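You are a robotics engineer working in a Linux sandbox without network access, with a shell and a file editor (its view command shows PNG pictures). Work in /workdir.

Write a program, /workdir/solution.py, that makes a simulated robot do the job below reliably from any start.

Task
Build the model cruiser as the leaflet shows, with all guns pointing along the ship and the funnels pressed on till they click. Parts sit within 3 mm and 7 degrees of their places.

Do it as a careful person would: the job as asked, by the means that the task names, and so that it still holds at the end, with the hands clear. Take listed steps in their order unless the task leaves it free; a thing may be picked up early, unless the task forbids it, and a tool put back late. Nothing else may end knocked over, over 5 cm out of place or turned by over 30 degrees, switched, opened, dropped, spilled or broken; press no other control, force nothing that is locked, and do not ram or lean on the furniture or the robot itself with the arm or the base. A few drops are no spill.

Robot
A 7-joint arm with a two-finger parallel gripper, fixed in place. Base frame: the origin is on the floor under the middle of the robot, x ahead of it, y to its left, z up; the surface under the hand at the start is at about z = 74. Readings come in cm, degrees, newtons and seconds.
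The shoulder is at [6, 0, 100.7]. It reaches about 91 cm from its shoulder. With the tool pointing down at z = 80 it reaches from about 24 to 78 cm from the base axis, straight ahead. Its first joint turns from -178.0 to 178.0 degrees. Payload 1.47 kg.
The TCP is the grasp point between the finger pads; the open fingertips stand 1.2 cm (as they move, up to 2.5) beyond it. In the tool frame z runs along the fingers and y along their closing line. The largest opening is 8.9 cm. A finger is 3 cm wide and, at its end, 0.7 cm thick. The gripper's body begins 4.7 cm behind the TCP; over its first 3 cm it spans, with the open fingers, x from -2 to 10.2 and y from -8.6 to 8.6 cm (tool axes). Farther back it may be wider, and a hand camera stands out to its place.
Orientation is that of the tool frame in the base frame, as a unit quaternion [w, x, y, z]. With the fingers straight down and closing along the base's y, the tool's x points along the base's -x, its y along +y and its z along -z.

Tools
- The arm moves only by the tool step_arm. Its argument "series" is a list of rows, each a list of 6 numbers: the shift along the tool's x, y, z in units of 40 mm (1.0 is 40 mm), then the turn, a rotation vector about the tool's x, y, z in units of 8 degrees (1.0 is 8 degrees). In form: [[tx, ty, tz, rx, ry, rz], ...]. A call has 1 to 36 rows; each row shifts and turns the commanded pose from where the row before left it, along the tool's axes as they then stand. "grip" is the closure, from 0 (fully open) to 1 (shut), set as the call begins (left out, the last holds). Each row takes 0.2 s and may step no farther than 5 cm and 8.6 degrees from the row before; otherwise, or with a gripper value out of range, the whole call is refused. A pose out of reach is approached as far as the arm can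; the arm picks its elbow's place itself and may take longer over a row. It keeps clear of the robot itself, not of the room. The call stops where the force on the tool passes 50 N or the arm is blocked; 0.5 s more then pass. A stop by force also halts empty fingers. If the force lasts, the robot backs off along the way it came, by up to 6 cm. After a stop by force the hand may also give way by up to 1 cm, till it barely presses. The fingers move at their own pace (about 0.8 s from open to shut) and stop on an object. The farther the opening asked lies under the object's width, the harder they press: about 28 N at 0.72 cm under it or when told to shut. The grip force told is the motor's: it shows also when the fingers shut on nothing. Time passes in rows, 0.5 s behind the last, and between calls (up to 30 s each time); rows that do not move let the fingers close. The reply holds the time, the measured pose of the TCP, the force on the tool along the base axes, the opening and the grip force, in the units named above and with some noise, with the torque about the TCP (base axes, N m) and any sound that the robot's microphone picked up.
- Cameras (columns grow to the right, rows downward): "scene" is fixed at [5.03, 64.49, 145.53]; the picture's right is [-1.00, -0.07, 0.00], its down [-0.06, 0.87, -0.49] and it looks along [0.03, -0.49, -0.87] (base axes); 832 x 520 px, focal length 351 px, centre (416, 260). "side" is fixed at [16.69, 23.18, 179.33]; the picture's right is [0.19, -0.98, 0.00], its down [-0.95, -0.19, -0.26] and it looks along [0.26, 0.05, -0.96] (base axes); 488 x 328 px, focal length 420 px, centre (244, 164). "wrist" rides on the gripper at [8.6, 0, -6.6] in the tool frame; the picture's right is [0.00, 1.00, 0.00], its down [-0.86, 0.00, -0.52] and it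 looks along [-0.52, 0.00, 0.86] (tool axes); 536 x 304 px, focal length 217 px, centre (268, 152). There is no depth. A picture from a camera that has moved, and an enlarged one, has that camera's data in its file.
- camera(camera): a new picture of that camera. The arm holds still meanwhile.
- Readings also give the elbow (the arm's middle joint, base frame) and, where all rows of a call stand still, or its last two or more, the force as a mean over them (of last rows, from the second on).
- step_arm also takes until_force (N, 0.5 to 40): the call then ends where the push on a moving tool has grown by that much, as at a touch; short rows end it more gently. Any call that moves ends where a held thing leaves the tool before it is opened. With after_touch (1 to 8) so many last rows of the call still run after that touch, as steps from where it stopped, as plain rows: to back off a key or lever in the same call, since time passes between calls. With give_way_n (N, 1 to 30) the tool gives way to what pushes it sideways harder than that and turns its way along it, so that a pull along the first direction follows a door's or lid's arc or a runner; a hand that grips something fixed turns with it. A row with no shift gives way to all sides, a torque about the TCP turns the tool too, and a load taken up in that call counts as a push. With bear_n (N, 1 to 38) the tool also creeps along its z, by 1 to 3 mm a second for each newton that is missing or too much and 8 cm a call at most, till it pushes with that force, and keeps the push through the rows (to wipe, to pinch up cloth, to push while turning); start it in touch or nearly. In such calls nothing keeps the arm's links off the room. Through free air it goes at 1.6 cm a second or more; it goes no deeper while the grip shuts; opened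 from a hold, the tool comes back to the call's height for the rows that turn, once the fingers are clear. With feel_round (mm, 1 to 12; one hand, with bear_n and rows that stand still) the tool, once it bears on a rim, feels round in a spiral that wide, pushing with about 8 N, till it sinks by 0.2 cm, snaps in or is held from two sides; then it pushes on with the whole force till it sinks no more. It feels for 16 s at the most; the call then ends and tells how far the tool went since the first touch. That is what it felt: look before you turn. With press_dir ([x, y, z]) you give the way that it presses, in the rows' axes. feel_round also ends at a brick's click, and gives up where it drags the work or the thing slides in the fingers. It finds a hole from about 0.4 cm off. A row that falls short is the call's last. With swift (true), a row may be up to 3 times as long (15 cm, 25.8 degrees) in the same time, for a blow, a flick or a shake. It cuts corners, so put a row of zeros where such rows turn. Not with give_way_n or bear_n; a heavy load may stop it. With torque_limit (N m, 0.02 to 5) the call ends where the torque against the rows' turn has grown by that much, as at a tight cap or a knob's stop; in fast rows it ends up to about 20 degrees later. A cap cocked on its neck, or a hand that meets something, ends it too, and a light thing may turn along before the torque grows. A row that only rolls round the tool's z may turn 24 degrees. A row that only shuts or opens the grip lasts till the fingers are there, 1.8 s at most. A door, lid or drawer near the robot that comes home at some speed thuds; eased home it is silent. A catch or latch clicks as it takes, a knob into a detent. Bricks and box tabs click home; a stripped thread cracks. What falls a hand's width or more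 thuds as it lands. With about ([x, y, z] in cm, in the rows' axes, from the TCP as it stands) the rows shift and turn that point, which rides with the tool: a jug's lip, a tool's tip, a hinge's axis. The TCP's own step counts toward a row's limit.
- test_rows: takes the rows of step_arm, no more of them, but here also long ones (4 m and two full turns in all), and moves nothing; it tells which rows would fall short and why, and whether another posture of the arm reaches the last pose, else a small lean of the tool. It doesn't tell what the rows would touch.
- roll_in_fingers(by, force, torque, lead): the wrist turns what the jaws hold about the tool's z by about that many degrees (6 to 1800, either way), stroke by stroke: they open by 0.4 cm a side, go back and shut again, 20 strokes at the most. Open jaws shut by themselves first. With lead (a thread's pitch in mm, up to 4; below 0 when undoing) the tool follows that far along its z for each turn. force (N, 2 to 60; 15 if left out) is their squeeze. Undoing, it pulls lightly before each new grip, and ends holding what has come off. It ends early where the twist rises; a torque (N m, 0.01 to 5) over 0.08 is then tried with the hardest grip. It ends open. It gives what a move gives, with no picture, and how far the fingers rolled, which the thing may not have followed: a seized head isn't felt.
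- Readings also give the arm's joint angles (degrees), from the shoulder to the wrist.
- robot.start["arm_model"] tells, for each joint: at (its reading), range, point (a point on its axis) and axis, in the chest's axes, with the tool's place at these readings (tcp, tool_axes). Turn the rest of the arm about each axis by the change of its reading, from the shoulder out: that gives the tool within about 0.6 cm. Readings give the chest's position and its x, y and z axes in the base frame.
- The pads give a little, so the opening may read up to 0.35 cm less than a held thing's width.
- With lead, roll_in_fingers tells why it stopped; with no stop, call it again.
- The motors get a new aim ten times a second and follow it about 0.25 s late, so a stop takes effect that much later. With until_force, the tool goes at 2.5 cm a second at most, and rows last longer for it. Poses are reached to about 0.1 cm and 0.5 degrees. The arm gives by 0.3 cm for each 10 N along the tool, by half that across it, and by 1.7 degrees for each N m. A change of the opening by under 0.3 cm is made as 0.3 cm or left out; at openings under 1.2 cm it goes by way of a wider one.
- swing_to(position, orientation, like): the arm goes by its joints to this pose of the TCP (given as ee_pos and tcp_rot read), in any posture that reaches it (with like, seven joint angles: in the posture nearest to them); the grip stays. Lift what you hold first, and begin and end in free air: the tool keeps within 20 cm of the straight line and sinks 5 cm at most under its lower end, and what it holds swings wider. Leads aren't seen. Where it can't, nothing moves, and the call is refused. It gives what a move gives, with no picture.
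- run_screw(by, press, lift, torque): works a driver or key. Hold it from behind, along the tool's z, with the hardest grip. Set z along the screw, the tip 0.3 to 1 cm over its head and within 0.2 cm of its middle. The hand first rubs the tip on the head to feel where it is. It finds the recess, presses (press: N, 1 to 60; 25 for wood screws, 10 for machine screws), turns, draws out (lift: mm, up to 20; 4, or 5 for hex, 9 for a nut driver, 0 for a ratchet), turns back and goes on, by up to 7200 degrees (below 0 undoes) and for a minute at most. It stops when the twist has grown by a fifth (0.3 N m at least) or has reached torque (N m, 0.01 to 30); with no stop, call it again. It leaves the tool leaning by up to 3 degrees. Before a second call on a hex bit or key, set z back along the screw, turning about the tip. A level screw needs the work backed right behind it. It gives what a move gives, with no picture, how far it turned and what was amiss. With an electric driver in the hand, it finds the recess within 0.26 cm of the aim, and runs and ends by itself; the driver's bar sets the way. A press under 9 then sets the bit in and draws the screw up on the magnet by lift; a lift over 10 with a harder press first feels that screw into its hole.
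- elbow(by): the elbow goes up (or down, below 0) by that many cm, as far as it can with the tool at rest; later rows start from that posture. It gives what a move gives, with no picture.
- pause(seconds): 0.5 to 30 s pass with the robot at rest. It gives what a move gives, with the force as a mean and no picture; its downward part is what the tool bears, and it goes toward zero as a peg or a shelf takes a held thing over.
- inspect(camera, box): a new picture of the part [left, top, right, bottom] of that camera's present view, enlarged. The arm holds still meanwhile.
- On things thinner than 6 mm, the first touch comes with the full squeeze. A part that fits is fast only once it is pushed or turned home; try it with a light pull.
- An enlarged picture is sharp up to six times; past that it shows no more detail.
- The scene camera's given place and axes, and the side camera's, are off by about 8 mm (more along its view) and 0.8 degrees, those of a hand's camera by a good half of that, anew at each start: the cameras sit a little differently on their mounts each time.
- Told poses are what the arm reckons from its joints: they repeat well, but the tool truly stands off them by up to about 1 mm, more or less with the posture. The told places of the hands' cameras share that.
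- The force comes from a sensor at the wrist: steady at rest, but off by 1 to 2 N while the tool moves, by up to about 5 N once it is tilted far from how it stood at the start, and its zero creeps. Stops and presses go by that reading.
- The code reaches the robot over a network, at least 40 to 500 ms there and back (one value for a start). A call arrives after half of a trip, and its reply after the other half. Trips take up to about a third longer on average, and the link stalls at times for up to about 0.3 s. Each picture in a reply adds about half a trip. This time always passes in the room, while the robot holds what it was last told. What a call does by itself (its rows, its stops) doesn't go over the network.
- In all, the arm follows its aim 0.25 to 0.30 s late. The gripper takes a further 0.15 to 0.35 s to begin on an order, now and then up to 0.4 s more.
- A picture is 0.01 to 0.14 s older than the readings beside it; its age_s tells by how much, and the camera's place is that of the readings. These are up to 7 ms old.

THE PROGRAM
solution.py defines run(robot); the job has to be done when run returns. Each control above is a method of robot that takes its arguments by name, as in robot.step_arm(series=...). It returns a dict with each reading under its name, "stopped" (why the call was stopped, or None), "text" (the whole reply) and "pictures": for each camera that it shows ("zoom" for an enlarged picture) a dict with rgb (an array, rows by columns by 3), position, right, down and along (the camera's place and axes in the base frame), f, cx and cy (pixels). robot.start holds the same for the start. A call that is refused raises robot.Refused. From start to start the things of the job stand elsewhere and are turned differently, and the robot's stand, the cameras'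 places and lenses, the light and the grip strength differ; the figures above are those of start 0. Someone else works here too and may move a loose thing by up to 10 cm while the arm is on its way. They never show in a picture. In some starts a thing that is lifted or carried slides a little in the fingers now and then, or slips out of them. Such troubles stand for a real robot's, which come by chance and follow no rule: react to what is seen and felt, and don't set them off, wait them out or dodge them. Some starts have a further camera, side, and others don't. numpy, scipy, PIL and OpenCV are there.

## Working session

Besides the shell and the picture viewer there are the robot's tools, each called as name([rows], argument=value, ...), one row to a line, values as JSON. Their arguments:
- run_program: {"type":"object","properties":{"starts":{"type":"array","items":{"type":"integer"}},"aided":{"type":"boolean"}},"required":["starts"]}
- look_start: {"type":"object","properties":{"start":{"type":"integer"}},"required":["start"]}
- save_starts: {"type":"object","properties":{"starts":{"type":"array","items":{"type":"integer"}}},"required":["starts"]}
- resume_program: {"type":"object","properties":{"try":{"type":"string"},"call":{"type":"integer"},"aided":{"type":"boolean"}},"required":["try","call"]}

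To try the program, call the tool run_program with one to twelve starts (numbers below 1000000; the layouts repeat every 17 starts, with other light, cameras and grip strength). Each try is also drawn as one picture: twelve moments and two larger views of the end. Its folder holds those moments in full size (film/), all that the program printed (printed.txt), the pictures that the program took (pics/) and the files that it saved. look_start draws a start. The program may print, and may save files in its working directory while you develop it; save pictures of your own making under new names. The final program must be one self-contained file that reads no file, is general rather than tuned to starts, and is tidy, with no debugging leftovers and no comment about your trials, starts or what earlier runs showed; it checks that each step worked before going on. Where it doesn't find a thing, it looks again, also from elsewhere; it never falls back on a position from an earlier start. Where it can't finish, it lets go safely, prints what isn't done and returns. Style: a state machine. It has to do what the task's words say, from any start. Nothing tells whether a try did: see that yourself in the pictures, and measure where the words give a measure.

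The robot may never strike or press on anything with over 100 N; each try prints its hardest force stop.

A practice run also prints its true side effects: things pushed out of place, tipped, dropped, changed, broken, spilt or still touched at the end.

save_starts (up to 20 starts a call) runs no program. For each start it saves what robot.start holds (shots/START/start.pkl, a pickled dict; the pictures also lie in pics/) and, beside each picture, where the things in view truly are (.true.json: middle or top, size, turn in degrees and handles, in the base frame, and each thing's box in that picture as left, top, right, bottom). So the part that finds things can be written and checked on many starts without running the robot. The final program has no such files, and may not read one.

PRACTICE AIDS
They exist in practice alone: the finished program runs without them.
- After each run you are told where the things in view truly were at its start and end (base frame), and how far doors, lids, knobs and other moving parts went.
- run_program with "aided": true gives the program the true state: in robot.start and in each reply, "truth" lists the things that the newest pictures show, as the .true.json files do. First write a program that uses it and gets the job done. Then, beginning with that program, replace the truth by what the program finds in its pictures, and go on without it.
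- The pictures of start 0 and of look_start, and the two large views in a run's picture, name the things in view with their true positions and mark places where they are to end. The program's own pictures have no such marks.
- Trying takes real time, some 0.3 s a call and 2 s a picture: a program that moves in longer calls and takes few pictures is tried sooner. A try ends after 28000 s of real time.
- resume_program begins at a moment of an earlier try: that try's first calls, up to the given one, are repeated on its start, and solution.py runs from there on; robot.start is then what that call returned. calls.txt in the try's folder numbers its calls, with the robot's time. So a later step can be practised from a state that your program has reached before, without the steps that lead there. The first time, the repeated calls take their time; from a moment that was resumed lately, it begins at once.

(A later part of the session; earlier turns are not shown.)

```bash
cd /workdir && cat dev/head.py dev/debug.py dev/geom.py dev/models.py dev/kin.py
```

```text
import collections
import enum
import functools
import itertools
import math

import cv2
import numpy as np
from scipy import fft, ndimage, optimize, spatial
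from scipy.spatial.transform import Rotation

import pickle, time, re  #DEV
np.set_printoptions(precision=2, suppress=True, linewidth=200)  #DEV
LOG = open('log.txt', 'w')  #DEV
def log(*a):  #DEV
    print('%6.1f' % time.process_time(), *[round(x, 3) if isinstance(x, float) else x for x in a], file=LOG, flush=True)  #DEV
def sound(t):  #DEV
    return ' | '.join(l for l in t.split('\n') if re.search('sound|hear|click|thud|short|felt|sank', l))  #DEV
def show(p):  #DEV
    a, b = Posture(p.pick), Posture(p.goal @ inv(p.in_hand))  #DEV
    return '%s cost %.1f w %.1f/%.1f lean %.0f %.0f str %.1f %.1f tw %.0f %.0f tilt %.1f pad %s at %s' % (p.thing.kind.name, p.cost, p.width, p.opening, a.lean[0], b.lean[0], a.stretch[0], b.stretch[0], a.joints[0, 6], b.joints[0, 6], angle(p.goal[:3, 2], UP), p.in_hand[:3, 3].round(1), p.thing.middle)  #DEV
KEPT = [0]  #DEV
def keep(name, view, things, others):  #DEV
    im = (255 * (view.image[:, :, ::-1].clip(0, 255) / 255.) ** .7).astype('u1')  #DEV
    for k, t in enumerate(things):  #DEV
        s = view.sighting(t.shape, t.place, [o for o in list(things) + list(others) if o is not t])  #DEV
        for u, v in s.samples()[1]: cv2.circle(im, (int(round(u * 8)), int(round(v * 8))), 5, (255, 255, 0) if k else (255, 0, 255), -1, cv2.LINE_AA, 3)  #DEV
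    KEPT[0] += 1; cv2.imwrite('k%03d_%s.jpg' % (KEPT[0], name), im); log('   kept', KEPT[0])  #DEV
DUMPS = [0]  #DEV
def dump(name, b, views):  #DEV
    DUMPS[0] += 1; log('   dump', DUMPS[0])  #DEV
    T = [(t.kind.name, t.place, t.seat.name if t.seat else None) for t in b.bench.things if t.kind.name != 'obstacle']  #DEV
    pickle.dump(dict(things=T, white=b.bench.white, mount=b.arm.mount, pose=b.arm.pose, in_hand=b.in_hand, seat=b.seat.name if b.seat else None, aim=getattr(b, 'aim', None), final=b.final,  #DEV
        views=[(v.told, v.f, v.centre, v.opening, cv2.imencode('.png', v.raw)[1]) for v in views]), open('d%03d_%s.pkl' % (DUMPS[0], name), 'wb'))  #DEV
# ---------------------------------------------------------------- geometry

DEG = math.pi / 180
UP = np.array([0.0, 0.0, 1.0])


def unit(v):
    v = np.asarray(v, float)
    return v / (np.linalg.norm(v, axis=-1, keepdims=True) + 1e-12)


def turn(axis, degrees):
    return Rotation.from_rotvec(unit(axis) * degrees * DEG).as_matrix()


def pose(position=(0, 0, 0), rotation=None):
    T = np.eye(4)
    T[:3, 3] = position
    if rotation is not None:
        T[:3, :3] = rotation
    return T


def flat(x, y, z, yaw=0.0):
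    return pose((x, y, z), turn(UP, yaw))


def inv(T):
    return pose(-T[:3, :3].T @ T[:3, 3], T[:3, :3].T)


def apply(T, points):
    return np.asarray(points, float) @ T[:3, :3].T + T[:3, 3]


def shifted(T, by):
    return pose(T[:3, 3] + by, T[:3, :3])


def nudge(six):
    """The pose for a shift (cm) and a rotation vector (degrees)."""
    return pose(six[:3], Rotation.from_rotvec(np.asarray(six[3:]) * DEG).as_matrix())


def moved(T, pivot, six):
    """A pose turned about a point and then shifted, both in the outer frame's axes."""
    return shifted(nudge(six) @ shifted(T, -pivot), pivot)


def six_of(T):
    return np.r_[T[:3, 3], Rotation.from_matrix(T[:3, :3]).as_rotvec() / DEG]


def heading(v):
    return math.atan2(v[1], v[0]) / DEG


def angle(a, b):
    return math.acos(float(np.clip(unit(a) @ unit(b), -1, 1))) / DEG


def wrap(degrees):
    return (degrees + 180.0) % 360.0 - 180.0


def circle(r, n=24):
    a = np.arange(n) * 2 * math.pi / n
    return np.c_[r * np.cos(a), r * np.sin(a)]


def rectangle(a, b):
    return np.array([(a, -b), (a, b), (-a, b), (-a, -b)], float)


def mirrored(half):
    """A closed outline from its half with y >= 0, given from +x to -x."""
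    return np.array(list(half) + [(x, -y) for x, y in half[::-1] if y > 0], float)


class Solid:
    """A convex body made of outlines stacked along z, with its edges and face planes."""

    def __init__(self, layers, place=None, paint=None, seen=True):
        rings = np.array([np.c_[xy, np.full(len(xy), z)] for xy, z in layers])
        after = np.roll(rings, -1, axis=1)
        side = unit(np.cross(after[1:] - rings[:-1], rings[1:] - after[:-1]))
        cap = np.broadcast_to(UP, (1,) + side.shape[1:])
        level = np.concatenate([-cap, side, cap])
        edges = [np.stack([rings, after, level[:-1], level[1:]], 2),
                 np.stack([rings[:-1], rings[1:], side, np.roll(side, 1, axis=1)], 2)]
        edges = np.concatenate([e.reshape(-1, 4, 3) for e in edges])
        normals = np.concatenate([side.reshape(-1, 3), [-UP, UP]])
        place = np.eye(4) if place is None else place
        self.edges = edges @ place[:3, :3].T
        self.edges[:, :2] += place[:3, 3]
        self.corners = apply(place, rings.reshape(-1, 3))
        self.normals = normals @ place[:3, :3].T
        self.offsets = (self.corners @ self.normals.T).max(0)
        self.low, self.high = self.corners.min(0), self.corners.max(0)
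        self.paint, self.seen = paint, seen

    def gap(self, points):
        """A lower bound of the distance to each point, below 0 inside."""
        return (points @ self.normals.T - self.offsets).max(1)

    def hides(self, eye, points):
        ray = eye - points
        near, far = (self.low - 0.01 - points) / (ray + 1e-9), (self.high + 0.01 - points) / (ray + 1e-9)
        maybe = np.minimum(near, far).max(1).clip(0) < np.maximum(near, far).min(1).clip(None, 1)
        if maybe.any():
            rate = ray[maybe] @ self.normals.T + 1e-9
            t = (self.offsets - 0.012 - points[maybe] @ self.normals.T) / rate
            maybe[maybe] = np.where(rate < 0, t, 0).max(1).clip(0) < np.where(rate > 0, t, 1).min(1).clip(None, 1)
        return maybe


def prism(outline, low, high, place=None, paint=None, seen=True):
    return Solid([(outline, low), (outline, high)], place, paint, seen)


def lathe(profile, place=None, paint=None, n=24, seen=True):
    return Solid([(circle(r, n), z) for r, z in profile], place, paint, seen)


def box(low, high, paint=None, seen=False):
    (x0, y0, z0), (x1, y1, z1) = np.minimum(low, high), np.maximum(low, high)
    return prism(np.array([(x1, y0), (x1, y1), (x0, y1), (x0, y0)]), z0, z1, None, paint, seen)


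def mark(outline, z, place=None, facing=1):
    """The edges of a figure that is drawn on a face."""
    ring = np.c_[outline, np.full(len(outline), z)]
    normal = np.broadcast_to(facing * UP, ring.shape)
    edges = np.stack([ring, np.roll(ring, -1, axis=0), normal, normal], 1)
    if place is not None:
        edges = edges @ place[:3, :3].T
        edges[:, :2] += place[:3, 3]
    return edges


class Shape:
    """Solids and marks, with points along the edges that a camera can see."""

    def __init__(self, solids, marks=(), spacing=0.12):
        self.solids = solids
        self.corners = np.concatenate([s.corners for s in solids])
        self.low, self.high = self.corners.min(0), self.corners.max(0)
        self.middle = (self.low + self.high) / 2
        self.radius = np.linalg.norm(self.corners - self.middle, axis=1).max()
        edges = np.concatenate([s.edges for s in solids if s.seen] + list(marks) + [np.zeros((0, 4, 3))])
        run = edges[:, 1] - edges[:, 0]
        counts = np.ceil(np.linalg.norm(run, axis=1) / spacing).astype(int)
        index = np.repeat(np.arange(len(edges)), counts)
        share = (np.arange(len(index)) - (np.cumsum(counts) - counts)[index] + 0.5) / counts[index]
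        self.points = edges[index, 0] + run[index] * share[:, None]
        self.tangents = unit(run[index])
        self.lengths = np.linalg.norm(run[index], axis=1) / counts[index]
        self.faces = edges[index, 2:]
        bend = (self.faces[:, 0] * self.faces[:, 1]).sum(1)
        self.sharp = (bend < 0.6) | (bend > 0.999999)

    def cloud(self):
        """Points along all edges, for keeping clear of the shape."""
        edges = np.concatenate([s.edges for s in self.solids])
        counts = 2 + (np.linalg.norm(edges[:, 1] - edges[:, 0], axis=1) / 0.3).astype(int)
        points = np.concatenate([np.linspace(e[0], e[1], n) for e, n in zip(edges, counts)])
        return points[np.unique((points / 0.25).round(), axis=0, return_index=True)[1]]

    def hides(self, eye, points):
        hidden = np.zeros(len(points), bool)
        if (np.linalg.norm(np.cross(unit(points - eye), self.middle - eye), axis=1) < self.radius).any():
            for solid in self.solids:
                hidden |= solid.hides(eye, points)
        return hidden

    def visible(self, eye):
        """Indices of the edge points in sight from eye (in the shape's frame)."""
        front = np.einsum('nkj,nj->nk', self.faces, eye - self.points) > 0
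        index = np.flatnonzero((front[:, 0] ^ front[:, 1]) | (front.all(1) & self.sharp))
        return index[~self.hides(eye, self.points[index])] if len(self.solids) > 1 else index

    def gap(self, points, within=2.0):
        """The least distance to the points, as far as it is under within."""
        least = within
        points = points[((points > self.low - within) & (points < self.high + within)).all(1)]
        for solid in self.solids if len(points) else ():
            near = points[((points > solid.low - least) & (points < solid.high + least)).all(1)] \
                if least > 0 else points[((points > solid.low) & (points < solid.high)).all(1)]
            if len(near):
                least = min(least, solid.gap(near).min())
        return least


def gap_between(a, place_a, b, place_b, within):
    """The distance between two placed shapes, as far as it is under within."""
    T = inv(place_a) @ place_b
    least = a.gap(apply(T, b.cloud), within)
    return b.gap(apply(inv(T), a.cloud), least) if least > 0 else least


# ---------------------------------------------------------------- the kit
# A part's frame has its origin in the middle of its foot, z up and x toward the stern.

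TABLE = 74.0
DECK = 7.0  # above the table

# Where the pads may close: the closing line's heading, its middle (x, y), the width there,
# the range of z that they may touch, and how much worse it is than the plainest grip.
Grip = collections.namedtuple('Grip', 'heading middle width span cost')

# The paints as logarithms against white: least and most lightness, red over green, blue over green.
PAINTS = {'white': (-0.3, 0.5, 0.0, -0.02), 'grey': (-1.15, -0.3, 0.02, 0.02), 'wood': (-1.0, -0.1, 0.24, -0.37),
          'yellow': (-1.3, -0.3, 0.35, -0.87), 'black': (-3.0, -1.2, 0.08, -0.18)}


class Kind:
    """A sort of thing. folds: in how many turns about z it looks the same; lead: the height of what it goes onto."""

    def __init__(self, name, shape, grips=(), folds=1, lead=0.0):
        self.name, self.shape, self.grips, self.folds, self.lead = name, shape, grips, folds, lead


def oval(a, b):
    points = circle(1.0, 16).round(9)
    return np.sign(points) * np.abs(points) ** 0.8 * (a, b)


def stud(a, b, low, high, chamfer, place=None):
    return Solid([(rectangle(a, b), 0), (rectangle(a, b), low), (rectangle(a - chamfer, b - chamfer), high)],
                 place, 'grey')


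def peg(x, y, z=0.0):
    return lathe([(0.24, 0), (0.24, 0.4), (0.125, 0.6)], pose((x, y, z)), 'grey', 12)


def all_round(width, span):
    return [Grip(a, (0, 0), width, span, 0.0) for a in range(0, 180, 15)]


def turret(name, a, b, height, guns, gun_height, mantlet, muzzle, slants):
    body = oval(a, b)
    solids = [prism(body, 0, height, paint='grey')]
    for y in guns:
        gun = pose((0, y, gun_height), turn((0, 1, 0), -88))
        solids += [lathe([(0.3, a - 0.1), (0.24, mantlet)], gun, n=12),
                   lathe([(0.18, mantlet), (0.125, muzzle)], gun, n=12),
                   lathe([(0.21, 0), (0.21, 0.16)], pose((0.2, y, height)), n=12)]
    grips = [Grip(90, (0, 0), 2 * b, (0, height), 0.0),
             Grip(0, ((a - muzzle) / 2, 0), a + muzzle, (gun_height - 0.3, height), 5.0)]
    for slant, cost in slants:
        width = np.ptp(body @ (math.sin(slant * DEG), math.cos(slant * DEG)))
        grips += [Grip(90 + side * slant, (0, 0), width, (0, height), cost) for side in (-1, 1)]
    return Kind(name, Shape(solids), grips, 1, 0.6)


def lifeboat():
    quarter = [(2.66, 0), (2.12, 0.41), (1.46, 0.635), (0.71, 0.77)]
    rim = mirrored(quarter + [(0, 0.81)] + [(-x, y) for x, y in quarter[::-1]])
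    solids = [prism(rim * (0.98, 0.97), 0, 1.15),
              Solid([(rim, 1.15), (rim, 1.22), (rim * (0.77, 0.06), 1.49)], paint='white')]
    grips = [Grip(90, (0, 0), 1.6, (0, 1.2), 0.0), Grip(0, (0, 0), 5.3, (0, 1.2), 3.0)]
    return Kind('lifeboat', Shape(solids), grips, 2, 0.4)


def deckhouse():
    def outline(inset):
        end = [(11.17 - inset, 0.55 - 0.3 * inset), (10.79 - 0.7 * inset, 1.25 - 0.65 * inset),
               (10.19 - 0.45 * inset, 1.94 - inset)]
        return mirrored(end + [(-x, y) for x, y in end[::-1]])

    solids = [prism(outline(0), 0, 2.19, paint='wood'), stud(0.7, 0.8, 0.35, 0.5, 0.1, pose((-8.6, 0, 2.19))),
              prism(rectangle(0.76, 0.9), 0, 0.56, pose((9.65, 0, 2.19)))]
    solids += [lathe([(0.69, 0), (0.69, 0.44), (0.58, 0.6)], pose((x, 0, 2.19)), 'grey') for x in FUNNEL_SEATS]
    grips = [Grip(90, (x, 0), 3.88, (0, 2.19), 0.15 * abs(x)) for x in (0, -4.7, 4.7)]
    return Kind('deckhouse', Shape(solids, [mark(outline(0.138), 2.19)], 0.2), grips, 1, 0.6)


def bridge():
    def outline(inset):
        return mirrored([(1.6 - inset, 2.6 - inset), (-0.4 + 0.42 * inset, 2.6 - inset),
                         (-1.9 + inset, 1.0 - 0.42 * inset)])

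    solids = [prism(outline(0), 0, 1.59, paint='wood'), stud(0.4, 0.7, 0.35, 0.5, 0.1, pose((0, 0, 1.59)))]
    grips = [Grip(0, (-0.15, 0), 3.5, (0, 1.59), 0.0), Grip(90, (0.4, 0), 5.2, (0, 1.59), 0.3)]
    return Kind('bridge', Shape(solids, [mark(outline(0.138), 1.59)]), grips, 1, 0.5)


def wheelhouse():
    solids = [prism(rectangle(1.0, 1.3), 0, 1.6),
              prism(rectangle(1.08, 1.38), 1.6, 1.7, paint='white')]
    grips = [Grip(0, (0, 0), 2.14, (0, 1.7), 0.0), Grip(90, (0, 0), 2.74, (0, 1.7), 0.2)]
    return Kind('wheelhouse', Shape(solids), grips, 2, 0.5)


def funnel():
    solids = [lathe([(1.2, 0), (1.2, 4.4)], paint='yellow', n=32),
              lathe([(1.24, 4.4), (1.24, 5.4)], paint='black', n=32)]
    marks = [mark(circle(0.73), 0, facing=-1), mark(circle(1.04), 5.4)]
    return Kind('funnel', Shape(solids, marks), all_round(2.4, (2.0, 4.4)), 24, 0.6)


def mast():
    solids = [lathe([(0.24, 0), (0.345, 0.2), (0.345, 8.2)], paint='yellow', n=16),
              lathe([(0.19, 8.2), (0.19, 11.6), (0.07, 12.2)], paint='black', n=16)]
    return Kind('mast', Shape(solids), all_round(0.69, (5.8, 8.2)), 24, 1.6)


def lookout_tub():
    solids = [lathe([(0.77, 0), (1.1, 0.22), (1.1, 1.23)], paint='white')]
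    marks = [mark(circle(0.235, 12), 1.0), mark(circle(0.235, 12), 0, facing=-1)]
    return Kind('lookout tub', Shape(solids, marks), all_round(2.15, (0.22, 1.23)), 24, 4.0)


def hull():
    half = [(25.1, 0), (24.9, 0.55), (24.5, 1.02), (24, 1.43), (23, 2.02), (22, 2.47), (21, 2.82), (20, 3.13),
            (18, 3.58), (16, 3.91), (14, 4.15), (12, 4.33), (8, 4.53), (4, 4.61), (0, 4.62), (-4, 4.6),
            (-8, 4.47), (-10, 4.33), (-12, 4.14), (-14, 3.85), (-16, 3.47), (-18, 2.98), (-20, 2.36),
            (-21, 1.99), (-22, 1.58), (-23, 1.13), (-24, 0.62), (-25.1, 0)]
    solids = [prism(mirrored(half), -DECK, 0, paint='wood', seen=False), box((-20.5, -5.2, -DECK), (21, 5.2, 1 - DECK)),
              peg(-7, 0), peg(8.5, 0)]
    marks = [mark(mirrored(half), 0)]
    for side in (-1, 1):
        solids += [peg(-8, 3.3 * side), peg(8, 3.3 * side), peg(17.6 * side, 0, 0.4),
                   stud(0.9, 0.21, 0.28, 0.4, 0.1, pose((0, 3.4 * side, 0))),
                   lathe([(1.6, 0), (1.6, 0.4)], pose((17.6 * side, 0, 0)), 'white', 32),
                   lathe([(0.7, 0), (0.7, 1.6)], pose((13.1 * side, 0, 0)), 'yellow')]
        marks.append(mark(circle(0.365), 1.6, pose((13.1 * side, 0, 0))))
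    return Kind('hull', Shape(solids, marks, 0.25))


def holder():
    solids = [prism(rectangle(2.1, 4.35), 0, 0.3), prism(rectangle(1.8, 4.0), 0.3, 2.5, paint='wood')]
    return Kind('mast holder', Shape(solids, spacing=0.2), folds=2)


FUNNEL_SEATS = (-3.5, 1.0, 5.5)
FUNNEL_LYING = 1.125  # the height of its axis
MAST_HOLES = (pose((0, -2.4, 0.4)), pose((0, 2.4, 0.4)))
SMALL_TURRET = turret('small turret', 1.1, 0.95, 1.45, [0], 0.85, 1.5, 3.2, [(28, 1.5)])
TWIN_TURRET = turret('twin turret', 1.9, 1.5, 1.67, [-0.55, 0.55], 0.96, 2.3, 5.19, [(26, 2.5)])
LIFEBOAT, DECKHOUSE, BRIDGE, WHEELHOUSE = lifeboat(), deckhouse(), bridge(), wheelhouse()
FUNNEL, MAST, TUB, HULL, HOLDER = funnel(), mast(), lookout_tub(), hull(), holder()
KINDS = (SMALL_TURRET, LIFEBOAT, TWIN_TURRET, DECKHOUSE, BRIDGE, WHEELHOUSE, FUNNEL, MAST, TUB, HOLDER)

# The leaflet's steps: each seat is a kind of part, the seat or hull that it stands on, and where.
Seat = collections.namedtuple('Seat', 'name kind base offset')
SEATS = [
    Seat('fore small turret, port', SMALL_TURRET, 'hull', flat(-8, -3.3, 0)),
    Seat('fore small turret, starboard', SMALL_TURRET, 'hull', flat(-8, 3.3, 0)),
    Seat('aft small turret, port', SMALL_TURRET, 'hull', flat(8, -3.3, 0, 180)),
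    Seat('aft small turret, starboard', SMALL_TURRET, 'hull', flat(8, 3.3, 0, 180)),
    Seat('port lifeboat', LIFEBOAT, 'hull', flat(0, -3.4, 0)),
    Seat('starboard lifeboat', LIFEBOAT, 'hull', flat(0, 3.4, 0)),
    Seat('fore twin turret', TWIN_TURRET, 'hull', flat(-17.6, 0, 0.4)),
    Seat('aft twin turret', TWIN_TURRET, 'hull', flat(17.6, 0, 0.4, 180)),
    Seat('deckhouse', DECKHOUSE, 'hull', flat(0, 0, 0)),
    Seat('bridge', BRIDGE, 'deckhouse', flat(-8.6, 0, 2.19)),
    Seat('wheelhouse', WHEELHOUSE, 'bridge', flat(0, 0, 1.59)),
    Seat('fore funnel', FUNNEL, 'deckhouse', flat(FUNNEL_SEATS[0], 0, 2.19)),
    Seat('middle funnel', FUNNEL, 'deckhouse', flat(FUNNEL_SEATS[1], 0, 2.19)),
    Seat('aft funnel', FUNNEL, 'deckhouse', flat(FUNNEL_SEATS[2], 0, 2.19)),
    Seat('fore mast', MAST, 'hull', flat(-13.1, 0, 0)),
    Seat('aft mast', MAST, 'hull', flat(13.1, 0, 0)),
    Seat('fore lookout tub', TUB, 'fore mast', flat(0, 0, 8.2)),
    Seat('aft lookout tub', TUB, 'aft mast', flat(0, 0, 8.2)),
]


# ---------------------------------------------------------------- the arm's build

SHOULDER = np.array([6.0, 0.0, 100.7])
UPPER_ARM, FOREARM = math.hypot(5.25, 29.3), math.hypot(7.75, 34.25)
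FOREARM_KINK = math.atan2(7.75, 34.25)
FULL_STRETCH = 64.4
WRIST_OFFSET, HAND_LENGTH = 7.6, 24.68
LINK_RADIUS = 6.0
WIDEST = 8.88
PAD_HALF, PAD_LENGTH = 1.5, 3.9
CAMERA = pose((8.6, 0, -6.6), np.array([[0, -0.8559, -0.5173], [1, 0, 0], [0, -0.5173, 0.8559]]))


def fingertip(opening):
    """How far the fingertips stand beyond the TCP."""
    return math.sqrt(5.5 ** 2 - (opening / 2 - 0.89) ** 2) - 3.0


@functools.lru_cache(None)
def hand_shape(tenths, whole):
    inner, tip = tenths / 20, fingertip(tenths / 10)
    solids = [box((-2.6, -5.4, -4.5), (2.6, 5.4, -8)), box((-5.8, -5.5, -7.5), (4, 5.5, -16)),
              box((7.4, -1.8, -6.0), (10.9, 1.8, -10.2)), box((3.5, -1.8, -9), (10, 1.8, -13)),
              lathe([(4.3, -26), (4.3, -16)], n=8, seen=False)] if whole else []
    for side in (-1, 1):
        def slab(half, near, far):
            return rectangle(half, (far - near) / 2) + (0, side * (far + near) / 2)

        link = 0.75 * inner + 5.6
        solids += [prism(slab(PAD_HALF, inner, inner + 0.7), tip - PAD_LENGTH, tip, seen=False),
                   prism(slab(0.85, inner + 0.5, inner + 1.25), tip - 4.0, tip - 0.55, seen=False),
                   Solid([(slab(1.5, inner, link), -5.6), (slab(1.5, inner, link), -4.0),
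                          (slab(1.5, inner, inner + 2.0), tip - 3.9)], seen=False)]
    return Shape(solids)


def hand(opening, whole=True):
    """The gripper with its camera, or the fingers alone, in the tool's frame."""
    return hand_shape(int(round(10 * min(max(opening, 0), WIDEST))), whole)


class Posture:
    """The arm with its elbow up, for a stack of tool poses; strain is infinite where it cannot do it."""

    def __init__(self, poses):
        poses = np.asarray(poses).reshape(-1, 4, 4)
        along = poses[:, :3, 2]
        self.flange = poses[:, :3, 3] - HAND_LENGTH * along
        forearm = unit((self.flange - SHOULDER) * (1, 1, 0))
        for _ in range(8):
            offset = unit(forearm - (forearm * along).sum(1, keepdims=True) * along)
            self.wrist = self.flange - WRIST_OFFSET * offset
            reach = self.wrist - SHOULDER
            out = unit(reach * (1, 1, 0))
            self.stretch = np.linalg.norm(reach, axis=1)
            rise = np.arcsin(reach[:, 2] / self.stretch)
            upper, fore = (np.arccos(((a * a - b * b + self.stretch ** 2) / (2 * a * self.stretch)).clip(-1, 1))
                           for a, b in ((UPPER_ARM, FOREARM), (FOREARM, UPPER_ARM)))
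            slope = rise - fore - FOREARM_KINK
            forearm = unit(forearm + out * np.cos(slope)[:, None] + UP * np.sin(slope)[:, None])
        self.elbow = SHOULDER + UPPER_ARM * (out * np.cos(rise + upper)[:, None] + UP * np.sin(rise + upper)[:, None])
        hinge, pitch = np.cross(UP, out), unit(np.cross(forearm, along))
        shoulder = math.pi / 2 - rise - upper - math.atan2(5.25, 29.3)
        self.joints = np.stack([
            np.arctan2(out[:, 1], out[:, 0]), shoulder, 0 * rise, math.pi / 2 - slope - shoulder,
            np.arctan2((np.cross(hinge, pitch) * forearm).sum(1), (hinge * pitch).sum(1)),
            np.arccos((forearm * along).sum(1).clip(-1, 1)),
            np.arctan2(-(poses[:, :3, 0] * pitch).sum(1), -(poses[:, :3, 1] * pitch).sum(1))], 1) / DEG
        fold, roll, bend, twist = np.abs(self.joints[:, 3:]).T
        self.lean = np.arccos((-along[:, 2]).clip(-1, 1)) / DEG
        limits = [(self.stretch, 61.5, FULL_STRETCH), (fold, 155, 172), (roll, 55, 95), (-bend, -40, -18), (twist, 135, 166)]
        self.strain = sum(np.where(value > most, np.inf, 1.5 * ((value - easy) / (most - easy)).clip(0) ** 2)
                          for value, easy, most in limits)


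def hand_pose(position, psi, lean=0.0):
    """The tool pointing down, its camera looking toward the heading psi, tipped camera-up by lean."""
    return pose(position, turn(UP, psi) @ np.diag([-1.0, 1, -1]) @ turn((0, 1, 0), lean))


def polar(T):
    """A tool pose as bearing, radius, height, lean (two numbers) and twist, all about the shoulder."""
    out = T[:3, 3] - SHOULDER
    bearing = heading(out)
    R = turn(UP, -bearing) @ T[:3, :3]
    lean = unit(np.cross(-UP, R[:, 2])) * angle(-UP, R[:, 2])
    level = Rotation.from_rotvec(-lean * DEG).as_matrix() @ R
    return np.array([bearing, math.hypot(*out[:2]), T[2, 3], lean[0], lean[1], heading(level[:, 0])])


def from_polar(values):
    bearing, radius, height, lean_x, lean_y, twist = values
    about = turn(UP, bearing)
    lean = Rotation.from_rotvec(np.array([lean_x, lean_y, 0]) * DEG).as_matrix()
    return pose(SHOULDER * (1, 1, 0) + about @ (radius, 0, height), about @ lean @ turn(UP, twist) @ np.diag([1.0, -1, -1]))
```

```bash
cd /workdir && cat dev/vis.py dev/arm.py
```

```text
# ---------------------------------------------------------------- seeing

class View:
    """A picture, with the camera's pose as told and as corrected, and the hand that shows in it."""

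    def __init__(self, picture, mount=np.eye(4), opening=None):
        u, _, v = np.linalg.svd(np.c_[picture['right'], picture['down'], picture['along']])
        self.told = pose(picture['position'], u @ v)
        self.opening = opening
        self.raw = np.asarray(picture['rgb'])  #DEV
        self.f = float(picture['f'])
        self.centre = np.array([picture['cx'], picture['cy']], float) - 0.5
        self.image = cv2.GaussianBlur(np.asarray(picture['rgb'], np.float32), (0, 0), 0.7)
        self.size = np.array(self.image.shape[1::-1])
        self.remount(mount)

    def remount(self, mount):
        self.camera = self.told @ mount
        self.fingers = [] if self.opening is None else [(hand(self.opening, False), inv(CAMERA @ mount))]
        self.past_hand = self.unhidden(())

    def pixels(self, points):
        """Where points of the camera's frame show."""
        return self.centre + self.f * points[..., :2] / np.maximum(points[..., 2:], 0.5)

    def holds(self, pixels, margin=2.0):
        return ((pixels >= margin) & (pixels <= self.size - 1 - margin)).all(-1)

    def shows(self, points, margin=2.0):
        points = apply(inv(self.camera), points)
        return self.holds(self.pixels(points), margin) & (points[..., 2] > 2)

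    def colours(self, pixels):
        pixels = np.asarray(pixels, np.float32)
        grid = pixels.reshape(len(pixels), -1, 2)
        found = cv2.remap(self.image, grid, None, cv2.INTER_LINEAR, borderMode=cv2.BORDER_REPLICATE)
        return found.reshape(pixels.shape[:-1] + (3,))

    def edges_across(self, pixels, normals, reach, keep=3):
        """The offsets and the strengths (0 to 1) of the clearest edges along each normal."""
        steps = np.arange(-reach - 2, reach + 3)
        sideways = normals[:, ::-1] * (1, -1)
        grid = (pixels[:, None, None] + steps[:, None, None] * normals[:, None, None]
                + np.array([-2.0, 0.0, 2.0])[:, None] * sideways[:, None, None])
        profile = self.colours(grid).mean(2)
        slope = np.linalg.norm(profile[:, 2:] - profile[:, :-2], axis=2)
        left, middle, right = slope[:, :-2], slope[:, 1:-1], slope[:, 2:]
        contrast = middle / (5.0 + 0.07 * profile[:, 2:-2].mean(2))
        contrast[(middle < left) | (middle <= right)] = 0
        places = steps[2:-2] + (0.5 * (left - right) / np.minimum(left - 2 * middle + right, -1e-6)).clip(-1, 1)
        best = np.argsort(-contrast, axis=1)[:, :keep]
        contrast = np.take_along_axis(contrast, best, 1)
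        return np.take_along_axis(places, best, 1), contrast ** 3 / (1 + contrast ** 3)

    def sighting(self, shape, place, others=()):
        back = inv(self.camera)
        return Sighting(self, shape, back @ place, self.fingers + [(t.shape, back @ t.place) for t in others])

    def fill(self, canvas, corners, value):
        if corners[:, 2].min() > 0.5:
            cv2.fillConvexPoly(canvas, cv2.convexHull(self.pixels(corners).round().astype(np.int32)), value)

    def unhidden(self, things):
        """A mask of the pixels that neither the hand nor these things take up."""
        mask = np.ones(self.image.shape[:2], np.uint8)
        for shape, place in self.fingers + [(t.shape, inv(self.camera) @ t.place) for t in things]:
            for solid in shape.solids:
                self.fill(mask, apply(place, solid.corners), 0)
        return mask

    def paints(self, thing):
        """For each paint of a thing that is in sight: its colour and the number of its pixels."""
        names = [None] + list({solid.paint for solid in thing.shape.solids} - {None})
        canvas, place = np.zeros(self.image.shape[:2], np.uint8), inv(self.camera) @ thing.place
        for solid in sorted(thing.shape.solids, key=lambda s: apply(thing.place, s.corners)[:, 2].max()):
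            self.fill(canvas, apply(place, solid.corners), names.index(solid.paint))
        canvas *= self.past_hand
        return {name: (np.median(self.image[canvas == k], axis=0) + 4, int((canvas == k).sum()))
                for k, name in enumerate(names) if k and (canvas == k).sum() > 8}


class Sighting:
    """A shape in a view: its pose in the camera's frame, and what may hide it (shapes with such poses)."""

    def __init__(self, view, shape, place, blockers=()):
        self.view, self.shape, self.place, self.blockers = view, shape, place, blockers

    def in_sight(self, index):
        points = apply(self.place, self.shape.points[index])
        keep = self.view.holds(self.view.pixels(points), 3) & (points[:, 2] > 2)
        for shape, place in self.blockers:
            back = inv(place)
            if keep.any():
                keep[keep] = ~shape.hides(back[:3, 3], apply(back, points[keep]))
        return index[keep]

    def pixels(self, index):
        return self.view.pixels(apply(self.place, self.shape.points[index]))

    def samples(self):
        """The edge points in sight: indices, pixels, normals, lengths (px) and pixels per cm."""
        index = self.in_sight(self.shape.visible(inv(self.place)[:3, 3]))
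        points = apply(self.place, self.shape.points[index])
        pixels = self.view.pixels(points)
        run = (self.view.pixels(points + 0.01 * self.shape.tangents[index] @ self.place[:3, :3].T) - pixels) / 0.01
        lengths = np.linalg.norm(run, axis=1) * self.shape.lengths[index]
        return index, pixels, unit(run)[:, ::-1] * (1, -1), lengths, self.view.f / points[:, 2]


class Fit:
    """Values that bring the edges of shapes onto those in the pictures.

    model(values) gives the sightings; spread is how far each value is expected to lie from 0;
    reaches are the distances (cm) within which edges are looked for, round by round.
    """

    def __init__(self, model, spread, reaches, start=None):
        self.spread = np.asarray(spread, float)
        self.values = np.zeros(len(spread)) if start is None else np.array(start, float)
        self.error = self.spread.copy()
        self.match = self.length = 0.0
        for reach in reaches:
            self.improve(model, reach)

    def improve(self, model, reach):
        sightings = model(self.values)
        moved = [model(self.values + 1e-3 * e) for e in np.eye(len(self.values))]
        rows = []
        for k, sighting in enumerate(sightings):
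            index, pixels, normals, lengths, scale = sighting.samples()
            if len(index):
                slopes = np.stack([((m[k].pixels(index) - pixels) * normals).sum(1) / 1e-3 for m in moved], 1)
                span = int(np.clip(reach * np.median(scale), 3, 60))
                offsets, strengths = sighting.view.edges_across(pixels, normals, span, 3 if span < 12 else 5)
                pad = ((0, 0), (0, 5 - offsets.shape[1]))
                rows.append((slopes, np.pad(offsets, pad), np.pad(strengths, pad), lengths, scale,
                             np.full(len(index), span)))
        if not rows:
            self.match = self.length = 0.0
            return
        slopes, offsets, strengths, lengths, scale, span = map(np.concatenate, zip(*rows))
        noise = np.hypot(0.6, 0.012 * scale)
        step = np.zeros(len(self.values))
        for share in (0.6, 0.6, 0.5, 0.4, 0.3, 0.3, 0.2, 0.2):
            width = np.maximum(share * span, noise)
            left = offsets - (slopes @ step)[:, None]
            odds = strengths * np.exp(-0.5 * (left / width[:, None]) ** 2)
            odds /= odds.sum(1, keepdims=True) + 0.25
            weight = lengths / (15.0 * noise * width)
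            normal = (slopes * (weight * odds.sum(1))[:, None]).T @ slopes + np.diag(self.spread ** -2)
            pull = slopes.T @ (weight * (odds * offsets).sum(1)) - self.values / self.spread ** 2
            step = np.linalg.solve(normal, pull)
        self.values = self.values + step
        self.error = np.sqrt(np.diag(np.linalg.inv(normal)))
        left = offsets - (slopes @ step)[:, None]
        found = (strengths * np.exp(-0.5 * (left / (1.6 * noise[:, None])) ** 2)).max(1)
        self.length = float((lengths / scale).sum())
        self.match = float((found * lengths / scale).sum() / self.length)


def surest_fit(model, spread, reaches):
    """The better of two fits: one that looks far for its edges, and one that trusts where it starts."""
    far, near = Fit(model, spread, reaches), Fit(model, spread, reaches[len(reaches) // 2:] + reaches[-1:])
    return far if far.match > near.match else near


class Finder:
    """Looks for shapes in a view by the directions of their edges, on level planes over a region."""

    LAYER = 0.4

    def __init__(self, view, frame, low, high, scale, known=()):
        self.view, self.frame, self.low, self.scale = view, frame, np.array(low, float), scale
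        self.size = [fft.next_fast_len(int(n)) for n in (np.array(high) - low)[::-1] * scale]
        self.grid = self.low + np.moveaxis(np.indices(self.size)[::-1], 0, -1) / scale
        self.mask = cv2.erode(view.unhidden(known), np.ones((5, 5), np.uint8), borderValue=0)
        self.fields = {}

    def field(self, layer):
        """The spectrum of the edges' doubled angles on one plane."""
        if layer not in self.fields:
            plane = np.dstack([self.grid, np.full(self.size, layer * self.LAYER)])
            points = apply(inv(self.view.camera) @ self.frame, plane)
            pixels = self.view.pixels(points).astype(np.float32)
            usable = (cv2.remap(self.mask, pixels, None, cv2.INTER_NEAREST) > 0) & (points[..., 2] > 2)
            depth = np.median(points[usable][:, 2]) if usable.any() else 1e3
            picture = cv2.GaussianBlur(self.view.image, (0, 0), max(0.3, 0.4 * self.view.f / depth / self.scale))
            level = np.sqrt(cv2.remap(picture, pixels, None, cv2.INTER_LINEAR, borderMode=cv2.BORDER_REPLICATE))
            down, across = np.gradient(level, axis=(0, 1))
            real, imaginary, energy = (cv2.GaussianBlur(a.sum(2), (0, 0), 0.7) for a in
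                                       (across ** 2 - down ** 2, 2 * across * down, across ** 2 + down ** 2))
            field = (real + 1j * imaginary) / (energy + 0.25) * usable
            self.fields[layer] = fft.fft2(field.astype(np.complex64))
        return self.fields[layer]

    def best(self, shape, rest, yaws, count, within=np.inf):
        """The best (score, pose) for a shape that has the pose rest, turned by one of the yaws."""
        index = shape.visible(apply(inv(rest), (0, 0, 1e4)))
        points, run = apply(rest, shape.points[index]), shape.tangents[index] @ rest[:3, :3].T
        weights = -(run[:, 0] + 1j * run[:, 1]) ** 2 * shape.lengths[index]
        weights /= np.abs(weights).sum()
        layers = np.round(points[:, 2] / self.LAYER).astype(int)
        used = [k for k in set(layers) if np.abs(weights[layers == k]).sum() > 0.06]
        layers = np.array(used)[np.abs(layers[:, None] - used).argmin(1)]
        top, top_yaw = np.zeros(self.size, np.float32), np.zeros(self.size)
        for yaw in yaws:
            spin = np.exp(1j * yaw * DEG)
            spots = (points[:, 0] + 1j * points[:, 1]) * spin * self.scale
            cells = np.round([spots.imag, spots.real]).astype(int) % np.array(self.size)[:, None]
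            spectrum = 0
            for layer in used:
                template = np.zeros(self.size, np.complex64)
                np.add.at(template, tuple(cells[:, layers == layer]), weights[layers == layer] * spin ** 2)
                spectrum = spectrum + self.field(layer) * fft.fft2(template).conj()
            score = fft.ifft2(spectrum).real
            top_yaw[score > top] = yaw
            top = np.maximum(top, score)
        top[np.linalg.norm(self.grid, axis=2) > within] = 0
        peaks = np.argwhere((top == ndimage.maximum_filter(top, int(1.5 * self.scale) | 1)) & (top > 0.08))
        peaks = sorted(map(tuple, peaks), key=lambda cell: -top[cell])[:count]
        return [(float(top[cell]), self.frame @ flat(*self.grid[cell], 0, top_yaw[cell]) @ rest) for cell in peaks]


# ---------------------------------------------------------------- moving

class Arm:
    """The robot's controls in terms of tool poses, with its latest readings."""

    def __init__(self, robot):
        self.robot, self.mount = robot, np.eye(4)
        self.take(robot.start)

    def take(self, reply):
        w, x, y, z = reply['tcp_rot']
        self.pose = pose(reply['ee_pos'], Rotation.from_quat([x, y, z, w]).as_matrix())
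        self.opening, self.squeeze = reply['gripper_width'], reply['gripper_force']
        self.force, self.joints = np.array(reply['wrist_force']), np.array(reply['joint angles'])
        self.stopped, self.text = reply.get('stopped'), reply.get('text', '')
        log('   .', self.pose[:3, 3], 'w', self.opening, self.squeeze, 'F', self.force, 'j', self.joints.round(), self.stopped or '', sound(self.text))  #DEV
        return not self.stopped

    def follow(self, poses, **options):
        """Goes through the poses, one a row; False if the call was stopped."""
        for first in range(0, len(poses), 36):
            part = [self.pose] + list(poses[first:first + 36])
            rows = np.array([six_of(inv(a) @ b) for a, b in zip(part, part[1:])]) / (4, 4, 4, 8, 8, 8)
            for half, most in ((rows[:, :3], 1.24), (rows[:, 3:], 1.07)):
                half /= np.maximum(np.linalg.norm(half, axis=1, keepdims=True) / most, 1)
            if not self.take(self.robot.step_arm(series=rows.tolist(), **options)):
                return False
        return True

    def straight(self, *goals, step=2.0, **options):
        poses, at = [], self.pose
        for goal in goals:
            move = six_of(inv(at) @ goal)
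            n = 1 + int(max(np.linalg.norm(move[:3]) / step, np.linalg.norm(move[3:]) / 5))
            poses += [at @ nudge(move * (k + 1) / n) for k in range(n)]
            at = goal
        return self.follow(poses, **options)

    def shift(self, by, step=2.0, **options):
        """A plain shift in whole millimetres of the base's axes, which is as fine as the arm steps."""
        return self.straight(shifted(self.pose, np.round(by, 1)), step=step, **options)

    @staticmethod
    def closure(opening):
        return float(np.clip(1 - opening / WIDEST, 0, 1))

    def set_fingers(self, opening):
        self.take(self.robot.step_arm(series=[[0.0] * 6] * 2, grip=self.closure(opening)))

    def feel(self, push, width):
        """Bears down with push newtons and feels round, width mm wide, for the way in."""
        self.take(self.robot.step_arm(series=[[0.0] * 6] * 3, bear_n=push, feel_round=width,
                                      press_dir=(-self.pose[2, :3]).tolist()))

    def polar(self):
        values = polar(self.pose)
        values[5] = wrap(values[5] + self.joints[6]) - self.joints[6]
        return values

    def straighten(self):
        """Brings the elbow back up where it has drifted aside; the hand has to be in free air."""
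        posture = Posture(self.pose)
        if abs(self.joints[2]) > 15 and np.isfinite(posture.strain[0]):
            x, y, z, w = Rotation.from_matrix(self.pose[:3, :3]).as_quat()
            try:
                self.take(self.robot.swing_to(position=self.pose[:3, 3].tolist(), orientation=[w, x, y, z],
                                              like=posture.joints[0].tolist()))
            except self.robot.Refused:
                pass

    def look(self, point=None, width=None):
        """A wrist picture: the whole view, or about width cm of it round a point."""
        if point is None:
            reply = self.robot.camera(camera='wrist')
            self.take(reply)
            return View(reply['pictures']['wrist'], self.mount, self.opening)
        whole = self.robot.start['pictures']['wrist']
        size = np.array(whole['rgb'].shape[1::-1], float)
        x, y, z = apply(inv(self.pose @ CAMERA @ self.mount), point)
        half = size / 2 * np.clip(width * whole['f'] / max(z, 1) / size[0], 1 / 6, 1)
        middle = np.clip((whole['cx'], whole['cy']) + whole['f'] * np.array([x, y]) / max(z, 1), half, size - half)
        reply = self.robot.inspect(camera='wrist', box=[*(middle - half).tolist(), *(middle + half).tolist()])
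        self.take(reply)
        return View(reply['pictures']['zoom'], self.mount, self.opening)


def joined(a, b):
    """Tool poses a row apart between two polar poses, drawn in where they would lie out of reach."""
    d = b - a
    length = np.linalg.norm([d[0] * DEG * max(a[1], b[1]), d[1], d[2]])
    turning = abs(d[0] + d[5]) + math.hypot(d[3], d[4]) + abs(d[0]) * DEG * math.hypot(*b[3:5])
    if length < 0.02 and turning < 0.1:
        return []
    n = 1 + int(max(length / 3.2, turning / 7.5))
    shares = np.unique(np.r_[0.4, 1:n, n - 0.4, n]) / n
    return [from_polar(values) for values in drawn_in(a + d * shares[:, None])]


def drawn_in(values):
    values = np.array(values, float).reshape(-1, 6)
    for _ in range(3):
        values[:, 1] -= 1.1 * (Posture([from_polar(v) for v in values]).stretch - FULL_STRETCH).clip(0)
    return values
```

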